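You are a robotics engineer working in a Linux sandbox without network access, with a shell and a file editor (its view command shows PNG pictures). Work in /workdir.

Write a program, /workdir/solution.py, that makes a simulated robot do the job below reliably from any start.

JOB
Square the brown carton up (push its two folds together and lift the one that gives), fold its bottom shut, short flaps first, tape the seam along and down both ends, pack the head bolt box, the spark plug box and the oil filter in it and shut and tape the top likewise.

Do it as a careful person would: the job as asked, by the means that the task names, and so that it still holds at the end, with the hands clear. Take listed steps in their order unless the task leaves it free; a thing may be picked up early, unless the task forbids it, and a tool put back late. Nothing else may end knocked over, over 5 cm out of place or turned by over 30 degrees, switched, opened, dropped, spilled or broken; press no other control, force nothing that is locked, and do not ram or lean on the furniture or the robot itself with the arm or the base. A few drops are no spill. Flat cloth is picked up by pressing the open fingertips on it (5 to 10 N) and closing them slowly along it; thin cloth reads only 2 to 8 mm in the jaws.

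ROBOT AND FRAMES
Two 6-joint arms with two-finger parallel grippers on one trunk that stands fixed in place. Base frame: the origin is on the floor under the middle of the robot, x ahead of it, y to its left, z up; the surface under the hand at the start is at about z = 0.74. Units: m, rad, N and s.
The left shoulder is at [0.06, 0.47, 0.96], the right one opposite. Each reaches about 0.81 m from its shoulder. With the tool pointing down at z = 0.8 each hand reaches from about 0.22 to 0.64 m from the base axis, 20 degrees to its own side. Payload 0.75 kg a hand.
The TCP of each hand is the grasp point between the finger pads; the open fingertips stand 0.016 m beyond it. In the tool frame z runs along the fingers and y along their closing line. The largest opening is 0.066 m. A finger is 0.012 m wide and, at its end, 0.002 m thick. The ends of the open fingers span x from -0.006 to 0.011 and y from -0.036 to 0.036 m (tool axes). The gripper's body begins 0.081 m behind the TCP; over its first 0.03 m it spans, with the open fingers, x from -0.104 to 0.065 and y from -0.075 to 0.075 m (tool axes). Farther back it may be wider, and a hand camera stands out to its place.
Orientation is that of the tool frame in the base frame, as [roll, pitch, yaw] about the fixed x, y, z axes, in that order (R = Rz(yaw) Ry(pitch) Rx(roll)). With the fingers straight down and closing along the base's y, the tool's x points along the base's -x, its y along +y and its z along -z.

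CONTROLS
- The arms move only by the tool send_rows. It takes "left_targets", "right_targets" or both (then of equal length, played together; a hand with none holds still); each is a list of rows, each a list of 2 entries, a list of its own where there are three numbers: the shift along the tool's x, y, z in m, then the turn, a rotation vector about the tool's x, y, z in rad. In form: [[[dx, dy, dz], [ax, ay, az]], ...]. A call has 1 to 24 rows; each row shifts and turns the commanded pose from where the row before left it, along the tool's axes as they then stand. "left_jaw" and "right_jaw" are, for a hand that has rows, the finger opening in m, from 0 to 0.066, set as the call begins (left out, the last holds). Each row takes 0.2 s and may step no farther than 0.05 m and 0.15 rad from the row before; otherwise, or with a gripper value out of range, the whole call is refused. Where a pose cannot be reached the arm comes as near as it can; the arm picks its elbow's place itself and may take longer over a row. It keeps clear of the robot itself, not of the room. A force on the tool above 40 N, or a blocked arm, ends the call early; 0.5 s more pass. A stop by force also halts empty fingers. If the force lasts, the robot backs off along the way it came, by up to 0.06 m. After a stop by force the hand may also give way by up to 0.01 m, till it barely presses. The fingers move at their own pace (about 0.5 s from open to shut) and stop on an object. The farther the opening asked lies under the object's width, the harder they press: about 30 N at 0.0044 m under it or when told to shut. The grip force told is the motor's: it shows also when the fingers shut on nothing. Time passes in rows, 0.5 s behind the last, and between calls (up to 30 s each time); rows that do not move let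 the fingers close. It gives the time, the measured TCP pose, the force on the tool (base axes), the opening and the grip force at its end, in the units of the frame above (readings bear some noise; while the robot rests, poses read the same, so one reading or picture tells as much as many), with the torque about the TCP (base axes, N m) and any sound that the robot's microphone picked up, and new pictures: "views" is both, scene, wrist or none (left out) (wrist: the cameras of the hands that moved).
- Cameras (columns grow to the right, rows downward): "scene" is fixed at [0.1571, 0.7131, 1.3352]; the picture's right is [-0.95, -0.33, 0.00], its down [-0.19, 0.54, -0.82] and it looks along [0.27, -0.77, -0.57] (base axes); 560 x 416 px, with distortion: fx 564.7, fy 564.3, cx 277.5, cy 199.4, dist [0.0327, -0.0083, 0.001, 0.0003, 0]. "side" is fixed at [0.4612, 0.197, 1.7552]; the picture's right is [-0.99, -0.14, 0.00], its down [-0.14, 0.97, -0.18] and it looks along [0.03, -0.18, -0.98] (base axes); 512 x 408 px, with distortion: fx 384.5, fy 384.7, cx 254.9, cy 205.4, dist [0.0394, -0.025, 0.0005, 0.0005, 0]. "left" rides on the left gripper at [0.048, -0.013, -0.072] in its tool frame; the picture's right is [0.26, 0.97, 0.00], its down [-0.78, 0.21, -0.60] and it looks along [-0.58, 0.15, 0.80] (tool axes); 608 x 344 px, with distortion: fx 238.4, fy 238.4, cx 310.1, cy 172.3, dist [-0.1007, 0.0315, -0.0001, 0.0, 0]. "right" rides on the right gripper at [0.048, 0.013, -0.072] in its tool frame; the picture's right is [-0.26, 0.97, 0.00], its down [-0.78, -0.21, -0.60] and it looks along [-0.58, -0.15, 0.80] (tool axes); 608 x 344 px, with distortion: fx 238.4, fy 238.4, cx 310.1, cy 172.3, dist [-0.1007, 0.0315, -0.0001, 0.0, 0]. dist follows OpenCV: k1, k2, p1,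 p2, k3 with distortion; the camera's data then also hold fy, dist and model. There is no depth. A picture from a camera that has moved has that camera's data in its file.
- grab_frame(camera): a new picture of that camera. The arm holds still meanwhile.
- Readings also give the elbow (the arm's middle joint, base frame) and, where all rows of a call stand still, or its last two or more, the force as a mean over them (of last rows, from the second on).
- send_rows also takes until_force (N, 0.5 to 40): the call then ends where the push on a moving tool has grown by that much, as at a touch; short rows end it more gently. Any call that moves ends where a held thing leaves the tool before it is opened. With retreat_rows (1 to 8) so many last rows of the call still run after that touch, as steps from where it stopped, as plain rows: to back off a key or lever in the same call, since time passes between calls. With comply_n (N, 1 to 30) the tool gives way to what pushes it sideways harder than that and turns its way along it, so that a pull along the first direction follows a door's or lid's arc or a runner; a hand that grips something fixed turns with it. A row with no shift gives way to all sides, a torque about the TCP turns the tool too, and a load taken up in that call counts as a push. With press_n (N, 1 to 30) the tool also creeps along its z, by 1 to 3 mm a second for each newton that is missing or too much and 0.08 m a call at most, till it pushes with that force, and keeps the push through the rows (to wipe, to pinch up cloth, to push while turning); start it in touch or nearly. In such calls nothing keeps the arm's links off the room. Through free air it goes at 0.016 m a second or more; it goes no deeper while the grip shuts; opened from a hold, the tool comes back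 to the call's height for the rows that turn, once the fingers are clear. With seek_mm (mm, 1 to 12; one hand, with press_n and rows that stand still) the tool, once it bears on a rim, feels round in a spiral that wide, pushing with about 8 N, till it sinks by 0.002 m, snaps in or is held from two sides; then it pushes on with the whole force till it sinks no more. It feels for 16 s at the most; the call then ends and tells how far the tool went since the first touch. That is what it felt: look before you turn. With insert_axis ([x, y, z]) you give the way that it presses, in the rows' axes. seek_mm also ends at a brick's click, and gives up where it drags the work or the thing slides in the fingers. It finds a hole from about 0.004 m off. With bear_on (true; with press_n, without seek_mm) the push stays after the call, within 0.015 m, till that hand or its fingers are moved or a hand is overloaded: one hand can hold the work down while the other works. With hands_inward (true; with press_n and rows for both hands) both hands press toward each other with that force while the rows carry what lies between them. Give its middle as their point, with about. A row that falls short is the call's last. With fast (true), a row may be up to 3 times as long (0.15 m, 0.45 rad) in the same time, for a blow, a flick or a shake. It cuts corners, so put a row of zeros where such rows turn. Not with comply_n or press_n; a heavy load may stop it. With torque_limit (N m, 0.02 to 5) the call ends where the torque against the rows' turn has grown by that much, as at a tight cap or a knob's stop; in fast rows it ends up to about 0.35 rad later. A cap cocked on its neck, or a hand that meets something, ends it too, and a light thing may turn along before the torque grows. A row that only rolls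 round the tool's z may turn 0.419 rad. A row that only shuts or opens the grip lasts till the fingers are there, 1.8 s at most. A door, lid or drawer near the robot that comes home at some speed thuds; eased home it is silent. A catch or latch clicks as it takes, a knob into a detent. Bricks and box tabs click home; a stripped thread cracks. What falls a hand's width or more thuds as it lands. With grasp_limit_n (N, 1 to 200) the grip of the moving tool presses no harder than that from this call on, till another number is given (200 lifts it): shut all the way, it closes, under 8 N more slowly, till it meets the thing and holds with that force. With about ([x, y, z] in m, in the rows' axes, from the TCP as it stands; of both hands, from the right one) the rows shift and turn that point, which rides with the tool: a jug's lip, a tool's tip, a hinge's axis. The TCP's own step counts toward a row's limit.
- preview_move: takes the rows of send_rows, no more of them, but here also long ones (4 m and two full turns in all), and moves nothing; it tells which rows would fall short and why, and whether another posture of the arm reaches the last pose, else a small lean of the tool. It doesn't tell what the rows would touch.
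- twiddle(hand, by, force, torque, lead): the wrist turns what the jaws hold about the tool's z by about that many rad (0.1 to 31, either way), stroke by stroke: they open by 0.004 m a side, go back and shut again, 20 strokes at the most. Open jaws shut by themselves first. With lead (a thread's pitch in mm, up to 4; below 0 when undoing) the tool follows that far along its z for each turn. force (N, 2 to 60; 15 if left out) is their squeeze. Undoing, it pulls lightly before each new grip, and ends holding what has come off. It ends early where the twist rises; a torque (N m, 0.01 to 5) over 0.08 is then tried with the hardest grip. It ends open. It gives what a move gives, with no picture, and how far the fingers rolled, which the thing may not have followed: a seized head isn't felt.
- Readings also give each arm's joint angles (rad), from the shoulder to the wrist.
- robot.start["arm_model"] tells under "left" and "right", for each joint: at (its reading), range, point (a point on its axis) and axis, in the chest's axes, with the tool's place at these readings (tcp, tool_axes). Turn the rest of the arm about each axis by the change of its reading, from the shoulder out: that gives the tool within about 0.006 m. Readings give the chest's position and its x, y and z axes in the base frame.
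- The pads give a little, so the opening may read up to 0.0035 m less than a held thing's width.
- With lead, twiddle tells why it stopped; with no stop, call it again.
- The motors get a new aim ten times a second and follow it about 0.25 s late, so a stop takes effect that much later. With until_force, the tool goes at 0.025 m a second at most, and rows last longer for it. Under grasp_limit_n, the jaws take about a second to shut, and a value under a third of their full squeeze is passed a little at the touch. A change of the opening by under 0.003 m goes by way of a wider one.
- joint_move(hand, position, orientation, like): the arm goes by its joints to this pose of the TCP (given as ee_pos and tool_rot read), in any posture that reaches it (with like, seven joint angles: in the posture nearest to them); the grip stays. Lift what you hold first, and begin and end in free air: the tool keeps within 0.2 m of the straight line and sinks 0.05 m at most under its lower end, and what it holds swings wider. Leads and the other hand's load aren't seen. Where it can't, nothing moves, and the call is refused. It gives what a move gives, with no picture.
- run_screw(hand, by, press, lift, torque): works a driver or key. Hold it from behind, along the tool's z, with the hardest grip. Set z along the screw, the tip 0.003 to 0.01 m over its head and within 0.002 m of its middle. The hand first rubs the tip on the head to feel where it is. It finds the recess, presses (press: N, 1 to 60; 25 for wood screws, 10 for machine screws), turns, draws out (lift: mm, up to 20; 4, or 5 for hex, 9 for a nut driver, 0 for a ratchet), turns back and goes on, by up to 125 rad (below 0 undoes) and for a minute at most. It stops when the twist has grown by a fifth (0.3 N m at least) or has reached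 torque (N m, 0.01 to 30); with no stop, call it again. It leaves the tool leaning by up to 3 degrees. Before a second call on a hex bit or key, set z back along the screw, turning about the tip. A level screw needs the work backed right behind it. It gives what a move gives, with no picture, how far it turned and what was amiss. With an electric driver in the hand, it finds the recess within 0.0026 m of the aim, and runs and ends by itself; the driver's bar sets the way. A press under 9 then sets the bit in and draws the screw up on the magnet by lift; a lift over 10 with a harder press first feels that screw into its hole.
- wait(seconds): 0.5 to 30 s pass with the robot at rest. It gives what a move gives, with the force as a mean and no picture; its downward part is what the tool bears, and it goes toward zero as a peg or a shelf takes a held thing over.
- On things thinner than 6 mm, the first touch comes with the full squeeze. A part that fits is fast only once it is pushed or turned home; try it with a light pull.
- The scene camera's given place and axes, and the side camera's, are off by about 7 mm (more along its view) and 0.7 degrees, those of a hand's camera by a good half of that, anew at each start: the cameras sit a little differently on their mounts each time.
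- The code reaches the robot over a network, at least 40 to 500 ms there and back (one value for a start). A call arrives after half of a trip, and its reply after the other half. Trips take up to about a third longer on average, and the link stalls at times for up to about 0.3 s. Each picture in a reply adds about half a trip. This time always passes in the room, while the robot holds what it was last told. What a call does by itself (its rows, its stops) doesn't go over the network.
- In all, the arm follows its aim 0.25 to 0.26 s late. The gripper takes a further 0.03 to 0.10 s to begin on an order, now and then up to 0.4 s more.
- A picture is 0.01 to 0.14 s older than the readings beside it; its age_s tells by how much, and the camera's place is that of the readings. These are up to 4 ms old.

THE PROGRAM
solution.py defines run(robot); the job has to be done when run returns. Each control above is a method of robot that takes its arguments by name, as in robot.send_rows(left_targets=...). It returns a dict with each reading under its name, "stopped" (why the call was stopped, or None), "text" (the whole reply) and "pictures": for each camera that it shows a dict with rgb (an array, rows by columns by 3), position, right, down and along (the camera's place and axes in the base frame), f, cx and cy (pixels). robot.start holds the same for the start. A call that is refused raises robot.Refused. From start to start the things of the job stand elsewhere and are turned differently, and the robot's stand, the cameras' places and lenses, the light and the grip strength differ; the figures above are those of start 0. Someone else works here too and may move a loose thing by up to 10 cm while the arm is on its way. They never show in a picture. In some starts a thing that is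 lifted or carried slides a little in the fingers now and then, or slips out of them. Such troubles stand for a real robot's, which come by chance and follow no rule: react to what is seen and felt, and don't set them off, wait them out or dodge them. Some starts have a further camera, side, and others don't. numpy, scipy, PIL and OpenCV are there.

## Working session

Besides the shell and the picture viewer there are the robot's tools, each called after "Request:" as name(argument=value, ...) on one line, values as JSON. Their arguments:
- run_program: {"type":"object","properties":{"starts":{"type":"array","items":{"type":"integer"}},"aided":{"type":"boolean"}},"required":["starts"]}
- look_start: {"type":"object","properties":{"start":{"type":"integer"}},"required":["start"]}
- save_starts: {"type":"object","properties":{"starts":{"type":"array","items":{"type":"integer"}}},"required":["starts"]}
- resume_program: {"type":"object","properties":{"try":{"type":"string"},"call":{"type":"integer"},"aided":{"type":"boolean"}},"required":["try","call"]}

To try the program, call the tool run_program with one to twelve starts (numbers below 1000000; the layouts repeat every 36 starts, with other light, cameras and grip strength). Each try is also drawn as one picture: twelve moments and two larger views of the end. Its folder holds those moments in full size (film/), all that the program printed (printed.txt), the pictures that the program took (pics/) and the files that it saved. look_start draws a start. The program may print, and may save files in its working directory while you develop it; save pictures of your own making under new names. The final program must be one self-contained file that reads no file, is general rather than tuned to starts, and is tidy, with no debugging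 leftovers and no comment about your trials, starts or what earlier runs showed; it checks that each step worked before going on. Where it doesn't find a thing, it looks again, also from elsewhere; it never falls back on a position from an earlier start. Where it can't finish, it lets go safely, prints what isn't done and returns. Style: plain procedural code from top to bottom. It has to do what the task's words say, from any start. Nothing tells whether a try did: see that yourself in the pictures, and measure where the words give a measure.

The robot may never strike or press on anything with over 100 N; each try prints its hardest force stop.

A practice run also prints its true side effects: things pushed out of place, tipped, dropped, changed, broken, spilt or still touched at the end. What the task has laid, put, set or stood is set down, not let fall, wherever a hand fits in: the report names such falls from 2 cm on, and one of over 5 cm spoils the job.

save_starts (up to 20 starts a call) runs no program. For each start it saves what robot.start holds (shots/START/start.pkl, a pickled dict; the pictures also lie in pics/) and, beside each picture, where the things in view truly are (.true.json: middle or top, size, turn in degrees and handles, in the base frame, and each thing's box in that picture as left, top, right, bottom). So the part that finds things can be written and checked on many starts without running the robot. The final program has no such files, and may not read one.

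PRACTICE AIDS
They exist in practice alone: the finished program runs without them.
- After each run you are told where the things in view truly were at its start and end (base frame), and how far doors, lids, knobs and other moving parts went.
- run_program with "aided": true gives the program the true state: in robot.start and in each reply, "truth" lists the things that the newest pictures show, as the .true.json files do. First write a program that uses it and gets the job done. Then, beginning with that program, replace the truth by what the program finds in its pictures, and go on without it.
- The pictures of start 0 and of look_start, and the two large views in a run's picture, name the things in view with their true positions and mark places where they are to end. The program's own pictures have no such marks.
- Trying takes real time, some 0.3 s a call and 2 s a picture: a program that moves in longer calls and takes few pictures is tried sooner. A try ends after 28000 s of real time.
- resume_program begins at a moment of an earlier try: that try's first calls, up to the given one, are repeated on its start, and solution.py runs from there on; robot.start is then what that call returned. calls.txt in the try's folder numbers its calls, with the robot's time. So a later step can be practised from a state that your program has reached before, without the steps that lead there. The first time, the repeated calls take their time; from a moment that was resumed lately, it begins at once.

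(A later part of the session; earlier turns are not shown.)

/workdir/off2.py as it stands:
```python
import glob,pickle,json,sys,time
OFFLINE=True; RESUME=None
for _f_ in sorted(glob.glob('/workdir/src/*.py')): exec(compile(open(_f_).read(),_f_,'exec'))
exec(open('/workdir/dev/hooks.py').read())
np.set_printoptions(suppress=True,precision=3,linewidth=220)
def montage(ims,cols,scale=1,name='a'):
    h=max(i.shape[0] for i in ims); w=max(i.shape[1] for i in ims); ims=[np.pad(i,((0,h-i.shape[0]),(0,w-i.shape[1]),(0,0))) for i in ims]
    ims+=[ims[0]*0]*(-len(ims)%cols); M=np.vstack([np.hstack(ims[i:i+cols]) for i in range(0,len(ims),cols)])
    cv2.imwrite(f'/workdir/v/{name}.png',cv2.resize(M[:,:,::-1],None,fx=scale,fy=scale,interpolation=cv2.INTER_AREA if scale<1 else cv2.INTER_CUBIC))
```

```bash
cd /workdir; ls; wc -l src/* dev/*; cat fake.py f1.py
```

```text
an1.py
an2.py
an3.py
an4.py
an5.py
an6.py
cal.pkl
cal2.pkl
crop.py
dev
f1.py
f2.py
fake.py
lay.py
lay2.py
lay3.py
layouts.pkl
lg.sh
mk.py
mk2.py
mont.py
off.py
off2.py
pics
plot.py
runs
shots
show.sh
solution.py
src
start0
t1.py
t2.py
t3.py
t4.py
t5.py
t6.py
t7.py
t8.py
v
zoom.py
   121 src/a_geometry.py
   375 src/b_arms.py
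   232 src/c_vision.py
   124 src/d_things.py
   221 src/e_looking.py
   246 src/f_carton.py
   192 dev/base.py
    17 dev/e1.py
    19 dev/e10.py
    52 dev/e11.py
    14 dev/e12.py
    19 dev/e13.py
    44 dev/e14.py
    21 dev/e15.py
    18 dev/e16.py
    31 dev/e2.py
    25 dev/e3.py
    40 dev/e4.py
    39 dev/e5.py
    50 dev/e6.py
    61 dev/e7.py
    34 dev/e8.py
    68 dev/e9.py
    96 dev/hooks.py
    23 dev/kin.py
    46 dev/lib0.py
    58 dev/lib1.py
    33 dev/p1.py
     1 dev/r1.py
    36 dev/s1.py
    22 dev/vis0.py
  2378 total
exec(open('/workdir/off2.py').read())
LAY=pickle.load(open('/workdir/layouts.pkl','rb'))
VERB=[False]; NOTE=[]
def dbg(*a):
    if a and a[0]=='approach': NOTE.append('/'.join('%.1f'%m for m,_ in a[1].values()))
    if a and a[0]=='drag': NOTE.append('drag>%s'%(None if a[3] is None else '%.2f,%.2f,%d'%tuple(a[3])))
    if VERB[0]: print(*[_f(x) for x in a])
def dbg_reply(paths):
    c,r=spheres('left',ARM['left']['q'][None],ARM['left']['jaw']); d=(distance_to_arm(c,'right')-r).min()
    if d<0.005: NOTE.append('ARMS%d'%(d*1000))
def dbg_truth(*a,**k): pass
def command_for(hand,q,drag): return forward(hand,q)[0]
class FakeRobot:
    def __init__(s):
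        s.q={h:joints(h,shift(0.33,0.42*SIDE[h],1.06)@pointing(0,80),1)[0] for h in HANDS}; s.jaw={h:WIDE for h in HANDS}; s.t=0; s.n=0; s.start=s.reply()
    def reply(s):
        r=dict(stopped=None,text='heard: rip snap',clock=s.t); s.n+=1
        for h in HANDS:
            T=forward(h,s.q[h])[0]; r.update({h+'_joint angles':np.insert(s.q[h],2,0),h+'_ee_pos':origin(T),h+'_tool_rot':Rotation.from_matrix(T[:3,:3]).as_euler('xyz'),h+'_finger_gap':s.jaw[h],h+'_ft_force':np.zeros(3)})
        return r
    def send_rows(s,**k):
        for h in HANDS:
            if h+'_targets' in k: s.q[h]=ARM[h]['q'].copy(); n=len(k[h+'_targets'])
            if h+'_jaw' in k: s.jaw[h]=k[h+'_jaw']
        s.t+=0.2*n+0.8; return s.reply()
    def joint_move(s,**k): s.t+=2; return s.reply()
    def wait(s,seconds): s.t+=seconds; return s.reply()
def feel(directions,farthest,**k):
    press({h:[aim(h,0.006*d)] for h,d in directions.items()}); return {h:aim(h) for h in directions}
def lag(hand): return 0.005*axis(aim(hand),2)*vec(1,1,0)/max(np.linalg.norm(axis(aim(hand),2)[:2]),0.1)
def settle(*h): pass
def take(name): ROBOT['robot'].t+=2; return dict(name=name,q=ARM[name]['q'] if name in HANDS else None,mount=shift(0.048,0,-0.072))
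def eye(view): return forward(view['name'],view['q'])[0]@view['mount']
def find_carton(shape_of,guesses,spread):
    views=[]
    for hand in HANDS:
        if not ARM[hand]['busy']: views.append(look(hand,origin(JOB['carton'])+0.02*EZ,0.33,views,steep=0.15))
    return np.array(guesses[0],float)
def break_open(plans,along): return feel_table(plans,{'left':0,'right':0.008})
def check_carton(*c): pass
def find_thing(name,hand,views=()):
    return [look(hand,origin(JOB[name]),0.27)]
LEAF={s:place_of(lying(x,y,w)@shift(-0.1065,0,0)) for s,(x,y,w) in {34:(0.694,-0.026,-15),26:(0.702,-0.167,-7),8:(0.749,-0.194,12),3:(0.761,-0.162,-7),25:(0.761,-0.117,-4),14:(0.751,-0.272,-1)}.items()}
BASE=dict(OBSTACLES)
def setup(s):
    L=LAY[s]; JOB.clear(); JOB['done']=[]; OBSTACLES.clear(); OBSTACLES.update(BASE); NOTE.clear()
    for h in HANDS: ARM[h].update(load=np.zeros((0,4)),busy=False)
    start_arms(FakeRobot()); note_tube([*L['carton'],2])
    note_leaflet(lying(*LEAF.get(s,(0.66,-0.15,0))),0.44)
    b=lying(*L['spark plug box']); OBSTACLES['board']=[(b@shift(0,0,0),BOARD*vec(0.5,0.53,1))]
    for n in list(GOODS)+['tape gun']: note_thing(n,resting(n,*L[n]))
    JOB['near edge']=min(block(T, half)[:, 0].min() for name in ('carton', 'board') for T, half in OBSTACLES[name])
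def trial(steps,starts=range(36)):
    for s in starts:
        setup(s); t=time.time()
        try:
            for f in steps: NOTE.append('|'); f()
        except RuntimeError as e: NOTE.append('FAIL %s'%e); VERB[0] and traceback.print_exc()
        print('%2d'%s,' '.join(NOTE),'  sim %d cpu %.0f'%(ROBOT['robot'].t,time.time()-t),flush=True)
exec(open('/workdir/fake.py').read())
def show(): NOTE.append('%.2f,%.2f,%d'%tuple(place_of(JOB['carton'])))
trial([square_up,stand_up,show],range(int(sys.argv[1]),36,2))
```

```bash
cd /workdir; cat src/a_geometry.py src/b_arms.py
```

```text
"""Squares up a carton, tapes its bottom, packs three parts in it and tapes its top.

Lengths are in m. A pose is a 4 x 4 matrix in the base frame. Angles are in degrees,
except for joint angles and rotation vectors, which are in rad.
"""
from itertools import product

import cv2
import numpy as np
from scipy.ndimage import map_coordinates
from scipy.optimize import least_squares
from scipy.spatial.transform import Rotation

EX, EY, EZ = np.eye(3)
TABLE = 0.74
HANDS = ('left', 'right')
SIDE = {'left': 1, 'right': -1}
OTHER = {'left': 'right', 'right': 'left'}


# ---------------------------------------------------------------- geometry

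def vec(*values):
    return np.array(values, float)


def unit(v):
    return v / np.linalg.norm(v, axis=-1, keepdims=True)


def sin(angle):
    return np.sin(np.radians(angle))


def cos(angle):
    return np.cos(np.radians(angle))


def wrap(angle, period=360):
    return (angle + period / 2) % period - period / 2


def shift(x, y=None, z=None):
    """The pose that moves by a vector, or a stack of such poses."""
    p = np.asarray(x, float) if y is None else np.stack(np.broadcast_arrays(x, y, z), -1)
    T = np.zeros(p.shape[:-1] + (4, 4)) + np.eye(4)
    T[..., :3, 3] = p
    return T


def turn(axis, angle):
    """The pose that turns about the axis 'x', 'y' or 'z', or a stack of such poses."""
    i, j = {'x': (1, 2), 'y': (2, 0), 'z': (0, 1)}[axis]
    T = np.zeros(np.shape(angle) + (4, 4)) + np.eye(4)
    T[..., i, i] = T[..., j, j] = cos(angle)
    T[..., j, i] = sin(angle)
    T[..., i, j] = -sin(angle)
    return T


def twist(position, rotation_vector):
    T = shift(position)
    T[:3, :3] = cv2.Rodrigues(np.array(rotation_vector, float))[0]
    return T


def rotation_vector(T):
    return Rotation.from_matrix(T[..., :3, :3]).as_rotvec()


def inverse(T):
    return np.linalg.inv(T)


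def origin(T):
    return T[..., :3, 3]


def axis(T, i):
    return T[..., :3, i]


def apply(T, points):
    return np.asarray(points, float) @ np.swapaxes(T[..., :3, :3], -1, -2) + (origin(T) if T.ndim == 2 else origin(T)[..., None, :])


def at(position, T):
    """The orientation of T at another position."""
    return shift(position - origin(T)) @ T


def heading(direction):
    return np.degrees(np.arctan2(direction[..., 1], direction[..., 0]))


def lying(x, y, yaw, z=TABLE):
    return shift(x, y, z) @ turn('z', yaw)


def pointing(azimuth, dip, spin=0):
    """A tool orientation. With no spin the fingers close level and the camera is underneath."""
    return turn('z', azimuth) @ turn('y', 90 + np.asarray(dip, float)) @ turn('z', spin)


def subdivide(ways, step, angle):
    """Fills in poses between those of each hand's way, equally many for all hands."""
    ways = {hand: np.array(way) for hand, way in ways.items()}
    turns = {hand: rotation_vector(inverse(way[:-1]) @ way[1:]) for hand, way in ways.items()}
    counts = np.max([np.maximum(np.linalg.norm(np.diff(origin(way), axis=0), axis=1) / step,
                                np.linalg.norm(turns[hand], axis=1) / angle) for hand, way in ways.items()], axis=0)
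    counts = np.maximum(np.ceil(counts - 1e-6), 1).astype(int)
    leg = np.repeat(np.arange(len(counts)), counts)
    part = np.concatenate([np.arange(1, n + 1) / n for n in counts])[:, None]
    filled = {}
    for hand, way in ways.items():
        poses = shift(origin(way[leg]) * (1 - part) + origin(way[leg + 1]) * part)
        poses[:, :3, :3] = way[leg, :3, :3] @ Rotation.from_rotvec(turns[hand][leg] * part).as_matrix()
        filled[hand] = np.concatenate([way[:1], poses])
    return filled


# ---------------------------------------------------------------- the arms

SHOULDER = {'left': vec(0.06, 0.47, 0.9605), 'right': vec(0.06, -0.47, 0.9605)}
UPPER_ARM, FOREARM, WRIST, ELBOW_SET = 0.30594, 0.30, 0.20, 0.1974
LOWEST = vec(-3.054, -1.815, 0.035, -3.054, -1.8326, -3.054)
HIGHEST = vec(3.054, 1.2217, 3.1067, 3.054, 2.199, 3.054)
FINGER_END = 0.016
WIDE = 0.066

# Spheres (x, y, z, radius) in the tool frame; those of a finger move out with half the opening.
FINGER_SPHERES = np.array([[0, 0.001, 0.011, 0.006], [0, 0.003, -0.005, 0.009], [0, 0.007, -0.025, 0.014], [0, 0.012, -0.05, 0.02]])
BODY_SPHERES = np.array([[0, y, -0.094, 0.02] for y in (-0.058, -0.03, 0, 0.03, 0.058)]
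                        + [[0.048, 0, -0.092, 0.022], [-0.065, 0, -0.125, 0.027], [-0.093, 0, -0.125, 0.027],
                           [0, 0, -0.125, 0.034], [0, 0, -0.16, 0.036], [0, 0, -0.2, 0.045]])

ROBOT = {}
ARM = {hand: {'offset': np.zeros(6), 'load': np.zeros((0, 4)), 'busy': False} for hand in HANDS}
OBSTACLES = {'table': [(shift(0.5, 0, TABLE - 0.5), vec(2, 2, 0.5))],
             'trunk': [(shift(-0.03, 0, 0.6), vec(0.2, 0.6, 0.24))]}


def forward(hand, q):
    """The tool's pose and the elbow's place for joint angles, or for a stack of them."""
    a = np.degrees(np.moveaxis(np.asarray(q, float), -1, 0))
    s = -SIDE[hand]
    base = turn('z', s * a[0])
    elbow = SHOULDER[hand] + UPPER_ARM * axis(base @ turn('y', a[1] + np.degrees(ELBOW_SET)), 2)
    forearm = shift(elbow) @ base @ turn('y', a[1] + a[2]) @ shift(0, 0, FOREARM)
    return forearm @ turn('z', s * a[3]) @ turn('y', a[4]) @ turn('z', s * a[5]) @ shift(0, 0, WRIST), elbow


def joints(hand, T, bend):
    """The joint angles for poses, with the wrist bent to the side `bend`, and how far they are from a limit."""
    s = -SIDE[hand]
    d = origin(T) - WRIST * axis(T, 2) - SHOULDER[hand]
    stretch = ((d * d).sum(-1) - UPPER_ARM ** 2 - FOREARM ** 2) / (2 * UPPER_ARM * FOREARM)
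    elbow = np.arccos(np.clip(stretch, -1, 1))
    swing = np.arctan2(d[..., 1], d[..., 0])
    lean = (np.arctan2(np.hypot(d[..., 0], d[..., 1]), d[..., 2])
            - np.arctan2(FOREARM * np.sin(elbow), UPPER_ARM + FOREARM * np.cos(elbow)))
    M = turn('y', -np.degrees(lean + elbow)) @ turn('z', -np.degrees(swing)) @ T
    q = np.stack([s * swing, lean - ELBOW_SET, elbow + ELBOW_SET,
                  s * np.arctan2(bend * M[..., 1, 2], bend * M[..., 0, 2]),
                  bend * np.arccos(np.clip(M[..., 2, 2], -1, 1)),
                  s * np.arctan2(bend * M[..., 2, 1], -bend * M[..., 2, 0])], -1)
    read = q - ARM[hand]['offset']
    limits = np.minimum(np.minimum(q, read) - LOWEST, HIGHEST - np.maximum(q, read)).min(-1)
    return q, np.minimum.reduce([limits, np.abs(q[..., 4]) - 0.12, elbow - 0.2 - np.maximum(stretch - 1, 0)])


def follow(hand, poses, bend):
    """The joint angles along a way, and their least distance from a limit."""
    q, margin = joints(hand, poses, bend)
    jump = np.abs(np.diff(q, axis=0)).max() if len(q) > 1 else 0
    return q, min(margin.min(), 1.0 - jump)


def bend_of(hand):
    return 1 if ARM[hand]['q'][4] >= 0 else -1


def spheres(hand, q, jaw):
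    """Centres and radii of spheres round the fingers, the gripper, the forearm and the load, for a stack of joint angles."""
    T, elbow = forward(hand, q)
    finger = FINGER_SPHERES + vec(0, jaw / 2, 0, 0)
    gripper = np.vstack([finger, finger * vec(1, -1, 1, 1), BODY_SPHERES])
    wrist = origin(T) - WRIST * axis(T, 2)
    forearm = np.stack([wrist + (elbow - wrist) * part for part in (0.2, 0.4, 0.6, 0.8, 1)], -2)
    load = ARM[hand]['load']
    return (np.concatenate([apply(T, gripper[:, :3]), forearm, apply(T, load[:, :3])], -2),
            np.r_[gripper[:, 3], [0.045] * 5, load[:, 3]])


def distance(points, boxes):
    """How far points lie outside the nearest of some boxes (pose, half sizes)."""
    least = np.full(points.shape[:-1], np.inf)
    for T, half in boxes:
        d = np.abs((points - origin(T)) @ T[:3, :3]) - half
        least = np.minimum(least, np.linalg.norm(np.maximum(d, 0), axis=-1) + np.minimum(d.max(-1), 0))
    return least


def room(hand, q, jaw, touching=(), moving=()):
    """The free space round an arm for a stack of joint angles.

    The fingers and their load may meet what is `touching`, and what is `moving` does not count.
    """
    centres, radii = spheres(hand, q, jaw)
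    body = slice(2 * len(FINGER_SPHERES), 2 * len(FINGER_SPHERES) + len(BODY_SPHERES) + 5)
    free = np.full(len(q), np.inf)
    for name, boxes in OBSTACLES.items():
        if name not in moving:
            part = body if name in touching else slice(None)
            free = np.minimum(free, (distance(centres[:, part], boxes) - radii[part]).min(-1))
    if OTHER[hand] not in moving:
        free = np.minimum(free, (distance_to_arm(centres, OTHER[hand]) - radii).min(-1) - 0.01)
    return free


def distance_to_arm(points, hand):
    centres, radii = spheres(hand, ARM[hand]['q'][None], ARM[hand]['jaw'])
    return (np.linalg.norm(points[..., None, :] - centres[0], axis=-1) - radii).min(-1)


def motor_joints(hand, reply):
    """The joint angles as the motors read them, refined by the tool's pose."""
    coarse = vec(*reply[hand + '_joint angles'])[[0, 1, 3, 4, 5, 6]]
    fine = joints(hand, read_pose(hand, reply), 1 if coarse[4] >= 0 else -1)[0]
    return fine if np.abs(fine - coarse).max() < 0.03 else coarse


def read_pose(hand, reply):
    return twist(reply[hand + '_ee_pos'], Rotation.from_euler('xyz', reply[hand + '_tool_rot']).as_rotvec())


def where(hand):
    """Where the tool truly is."""
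    return forward(hand, motor_joints(hand, ROBOT['reply']) + ARM[hand]['offset'])[0]


def opening(hand):
    return ROBOT['reply'][hand + '_finger_gap']


def aim(hand, by=0):
    """Where the tool was last sent, shifted."""
    return shift(by + np.zeros(3)) @ ARM[hand]['aim']


def lag(hand):
    return origin(aim(hand)) - origin(where(hand))


def command_for(hand, q, drag):
    """The pose to command so that the joints come to rest at q, although their friction holds them back."""
    play = vec(0.0035, 0.0135 + 0.012 * abs(np.sin(q[1] + ELBOW_SET)), 0.008, 0.003, 0.004, 0.003)
    return forward(hand, q - ARM[hand]['offset'] + play * drag)[0]


def take_bearings(hand):
    """Takes the place at which a free arm rests as the result of its last command."""
    arm = ARM[hand]
    arm['q'] = motor_joints(hand, ROBOT['reply']) + arm['offset']
    arm['command'] = command_for(hand, arm['q'], arm['drag'])


def start_arms(robot):
    ROBOT.update(robot=robot, reply=robot.start)
    for hand in HANDS:
        ARM[hand].update(drag=np.zeros(6), jaw=opening(hand), aim=where(hand))
        take_bearings(hand)


def send(paths, jaws=None, **options):
    """Drives the arms through stacks of joint angles. Gives the text of the replies."""
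    rows = {hand: [] for hand in paths}
    for step in zip(*paths.values()):
        goals, pieces = {}, 1
        for hand, q in zip(paths, step):
            arm = ARM[hand]
            arm['drag'] = np.clip(arm['drag'] + (q - arm['q']) / 0.001, -1, 1)
            arm['q'] = q
            goals[hand] = command_for(hand, q, arm['drag'])
            change = inverse(arm['command']) @ goals[hand]
            pieces = max(pieces, int(max(np.linalg.norm(origin(change)) / 0.0495, np.linalg.norm(rotation_vector(change)) / 0.149)) + 1)
        for hand, goal in goals.items():
            change = inverse(ARM[hand]['command']) @ goal
            move, spin = origin(change) / pieces, rotation_vector(change) / pieces
            rows[hand] += [[apply(twist(0 * EZ, -k * spin), move).tolist(), spin.tolist()] for k in range(pieces)]
            ARM[hand]['command'] = goal
    for hand in paths:
        ARM[hand]['aim'] = forward(hand, ARM[hand]['q'])[0]
    for hand, jaw in (jaws or {}).items():
        ARM[hand]['jaw'] = options[hand + '_jaw'] = float(min(jaw, WIDE))
    text = ''
    for first in range(0, len(rows[hand]), 24):
        reply = ROBOT['robot'].send_rows(**{hand + '_targets': rows[hand][first:first + 24] for hand in rows}, **options)
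        ROBOT['reply'] = reply
        text += reply['text']
        dbg_reply(paths)
        if reply['stopped'] or 'out of reach' in reply['text']:
            for hand in paths:
                ARM[hand].update(drag=np.zeros(6), aim=where(hand))
                take_bearings(hand)
            raise RuntimeError('a move was cut short: %s' % (reply['stopped'] or 'out of reach'))
    return text


def press(ways, step=0.01, jaws=None, **options):
    """Moves the hands through lists of poses, in touch with something or about to be."""
    ways = subdivide({hand: [aim(hand)] + list(way) for hand, way in ways.items()}, step, min(0.12, step * 6))
    paths = {}
    for hand, way in ways.items():
        q, margin = follow(hand, way, bend_of(hand))
        if margin < min(-0.1, follow(hand, way[:1], bend_of(hand))[1]):
            raise RuntimeError('the %s arm cannot follow its way' % hand)
        paths[hand] = q[1:]
    return send(paths, jaws, **options)


def glide(ways, step=0.03, jaws=None, **options):
    """Moves the hands through lists of poses in free air."""
    press(ways, step, jaws, **options)
    for hand in ways:
        take_bearings(hand)


def settle(*hands):
    """Corrects what the last free move fell short by."""
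    for _ in range(3):
        astray = [hand for hand in hands if np.linalg.norm(lag(hand)) > 0.0015]
        if astray:
            glide({hand: [aim(hand)] for hand in astray})


def set_jaws(jaws, **options):
    press({hand: [aim(hand)] * 3 for hand in jaws}, jaws=jaws, **options)


def wait(seconds):
    ROBOT['reply'] = ROBOT['robot'].wait(seconds=seconds)


def feel(directions, farthest, step=0.003, give=0.003):
    """Advances the hands in small steps until each falls behind. Gives the poses of those that met something."""
    before = {hand: lag(hand) @ d for hand, d in directions.items()}
    met = {}
    for _ in range(round(farthest / step)):
        going = {hand: d for hand, d in directions.items() if hand not in met}
        if going:
            press({hand: [aim(hand, step * d)] for hand, d in going.items()})
        met.update({hand: where(hand) for hand, d in going.items() if lag(hand) @ d - before[hand] > give})
    return met


def joint_path(hand, corners):
    """Joint angles along straight lines between corners. The wrist passes its straight pose by itself."""
    stops = [corners[0]]
    for b in corners[1:]:
        a = stops[-1]
        if a[4] * b[4] < 0:
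            middle = a + (b - a) * a[4] / (a[4] - b[4])
            stops += [middle + vec(0, 0, 0, 0, 0.17 * np.sign(end[4]), 0) for end in (a, b)]
        stops.append(b)
    path = [stops[0][None]]
    for a, b in zip(stops, stops[1:]):
        T = forward(hand, np.linspace(a, b, 9))[0]
        length = np.linalg.norm(np.diff(origin(T), axis=0), axis=1).max() / 0.038
        angle = np.linalg.norm(rotation_vector(inverse(T[:-1]) @ T[1:]), axis=1).max() / 0.125
        count = 1 if a[4] * b[4] < 0 else int(max(8 * length, 8 * angle, np.abs(b - a).max() / 0.14)) + 1
        path.append(np.linspace(a, b, count + 1)[1:])
    return np.vstack(path)


def route(hand, goal, jaw):
    """A short way by the joints to the goal that keeps clear of everything, or None."""
    start = ARM[hand]['q']
    jaw = max(jaw, ARM[hand]['jaw'])
    ends = room(hand, np.array([start, goal]), jaw)
    chance = np.random.default_rng(0)
    for tried in range(400):
        spread = min(tried / 60, 1)
        between = [start + (goal - start) * part + spread * (chance.normal(size=6) * vec(0.25, 0.2, 0.25, 0.2, 0.3, 0.2) - vec(0, 0.25, 0, 0, 0, 0))
                   for part in (chance.uniform(0, 0.15), chance.uniform(0.85, 1))] if tried else []
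        between = [np.clip(q, LOWEST + vec(0.15, 0.15, 0.5, 0.15, 0.15, 0.15), HIGHEST - 0.15) for q in between]
        if any(abs(q[4]) < 0.2 for q in between):
            continue
        path = joint_path(hand, [start] + between + [goal])
        steps = np.abs(np.diff(path, axis=0)).max(1)
        gone = np.r_[0, np.cumsum(steps)]
        needed = np.minimum(0.04, np.minimum(ends[0] + 0.06 * gone, ends[1] + 0.06 * (gone[-1] - gone))) - 0.004
        if (room(hand, path, jaw) >= needed).all():
            return path[1:]
    return None


def eased(path):
    """The steps of a path after its start, with the last ones shortened so that the arm does not overshoot."""
    last = len(path) - 1
    places = np.r_[np.arange(1, last - 2), last - vec(2.1, 1.4, 0.8, 0.35, 0.1, 0)]
    return np.column_stack([np.interp(places[places > 0], np.arange(len(path)), angles) for angles in path.T])


def swing(hand, path, jaw):
    """Drives a free arm along a route. Rows cannot take the wrist through its straight pose, so that is a joint move."""
    arm = ARM[hand]
    for piece in np.split(path, np.flatnonzero(np.diff(path[:, 4] >= 0)) + 1):
        if piece[0, 4] * arm['q'][4] < 0:
            q = piece[0] - arm['offset']
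            T = forward(hand, q)[0]
            ROBOT['reply'] = ROBOT['robot'].joint_move(
                hand=hand, position=origin(T).tolist(), like=np.insert(q, 2, 0).tolist(),
                orientation=Rotation.from_matrix(T[:3, :3]).as_euler('xyz').tolist())
            arm.update(q=piece[0], command=T)
            if len(piece) > 5:
                swing(hand, piece[1:3], jaw)
                piece = piece[3:]
        send({hand: eased(np.vstack([arm['q'], piece]))}, {hand: jaw})
    take_bearings(hand)


def travel(hand, goal, jaw=WIDE):
    """Takes a hand through free air to joint angles. The other hand makes way if it has to and can."""
    path = route(hand, goal, jaw) if room(hand, goal[None], jaw)[0] > -0.005 else None
    if path is None and not ARM[OTHER[hand]]['busy']:
        park(OTHER[hand])
    path = route(hand, goal, jaw) if path is None else path
    if path is None:
        raise RuntimeError('no free way for the %s arm' % hand)
    swing(hand, path, jaw)


def park(hand):
    goal = joints(hand, shift(0.33, 0.42 * SIDE[hand], 1.06) @ pointing(0, 80), 1)[0]
    path = route(hand, goal, ARM[hand]['jaw'])
    if path is None:
        raise RuntimeError('no free way for the %s arm' % hand)
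    swing(hand, path, ARM[hand]['jaw'])


def rate(hand, way, jaw, touching=(), moving=()):
    """How well a hand can follow a way: 1 at best, below 0 if it cannot. Also gives the first joint angles."""
    way = subdivide({hand: list(way) + [way[-1]]}, 0.04, 0.2)[hand]
    now = bend_of(hand)
    q, margin = follow(hand, way, now)
    if margin < 0.3:
        q, margin = max((q, margin), follow(hand, way, -now), key=lambda path: path[1] + 0.02 * (path[0][0, 4] * now > 0))
    mark = min(margin / 0.3, 1)
    if mark > -1:
        mark = min(mark, room(hand, q, jaw, touching, (OTHER[hand],) * (not ARM[OTHER[hand]]['busy']) + moving).min() / 0.025)
    return mark, q[0]


def best(hand, way_of, options, jaw, touching=(), moving=()):
    """The way that rates best, with its mark. Options are a cost, which counts against the mark, and arguments for `way_of`."""
    top, chosen = -np.inf, None
    for cost, *choice in sorted(options, key=lambda option: option[0]):
        if 1 - cost <= top:
            break
        way = way_of(*choice)
        mark, q = rate(hand, way, jaw, touching, moving)
        if mark - cost - (mark < 0) > top:
            top, chosen = mark - cost - (mark < 0), {'mark': mark, 'way': way, 'q': q, 'jaw': jaw, 'choice': choice}
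    return chosen


def worst(plans):
    return min(plan['mark'] for plan in plans.values())


def approach(plans):
    """Brings the hands to the first poses of their ways, in a posture from which they can follow them."""
    dbg('approach', {hand: (plan['mark'], plan['choice']) for hand, plan in plans.items()})
    if worst(plans) < -0.3:
        raise RuntimeError('it is out of reach or hemmed in')
    for hand in 2 * sorted(plans, key=lambda hand: -room(hand, plans[hand]['q'][None], plans[hand]['jaw'])[0]):
        if np.abs(plans[hand]['q'] - ARM[hand]['q']).max() > 0.1 or ARM[hand]['jaw'] != plans[hand]['jaw']:
            travel(hand, plans[hand]['q'], plans[hand]['jaw'])


def part_of(plans, first, last=None):
    return {hand: plan['way'][first:last] for hand, plan in plans.items()}


def withdraw(*hands):
    """Draws hands back along their fingers and upward until they are clear."""
    for _ in range(4):
        tight = [hand for hand in hands if room(hand, ARM[hand]['q'][None], ARM[hand]['jaw'])[0] < 0.02]
        if tight:
            glide({hand: [aim(hand, 0.025 * unit(EZ - axis(aim(hand), 2)))] for hand in tight}, 0.015)


def fingertip(T, finger=0, jaw=0):
    """The tool's pose that puts the end of a finger (-1 or 1, or 0 for their middle) at T."""
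    return T @ shift(0, -finger * jaw / 2, -FINGER_END)
```

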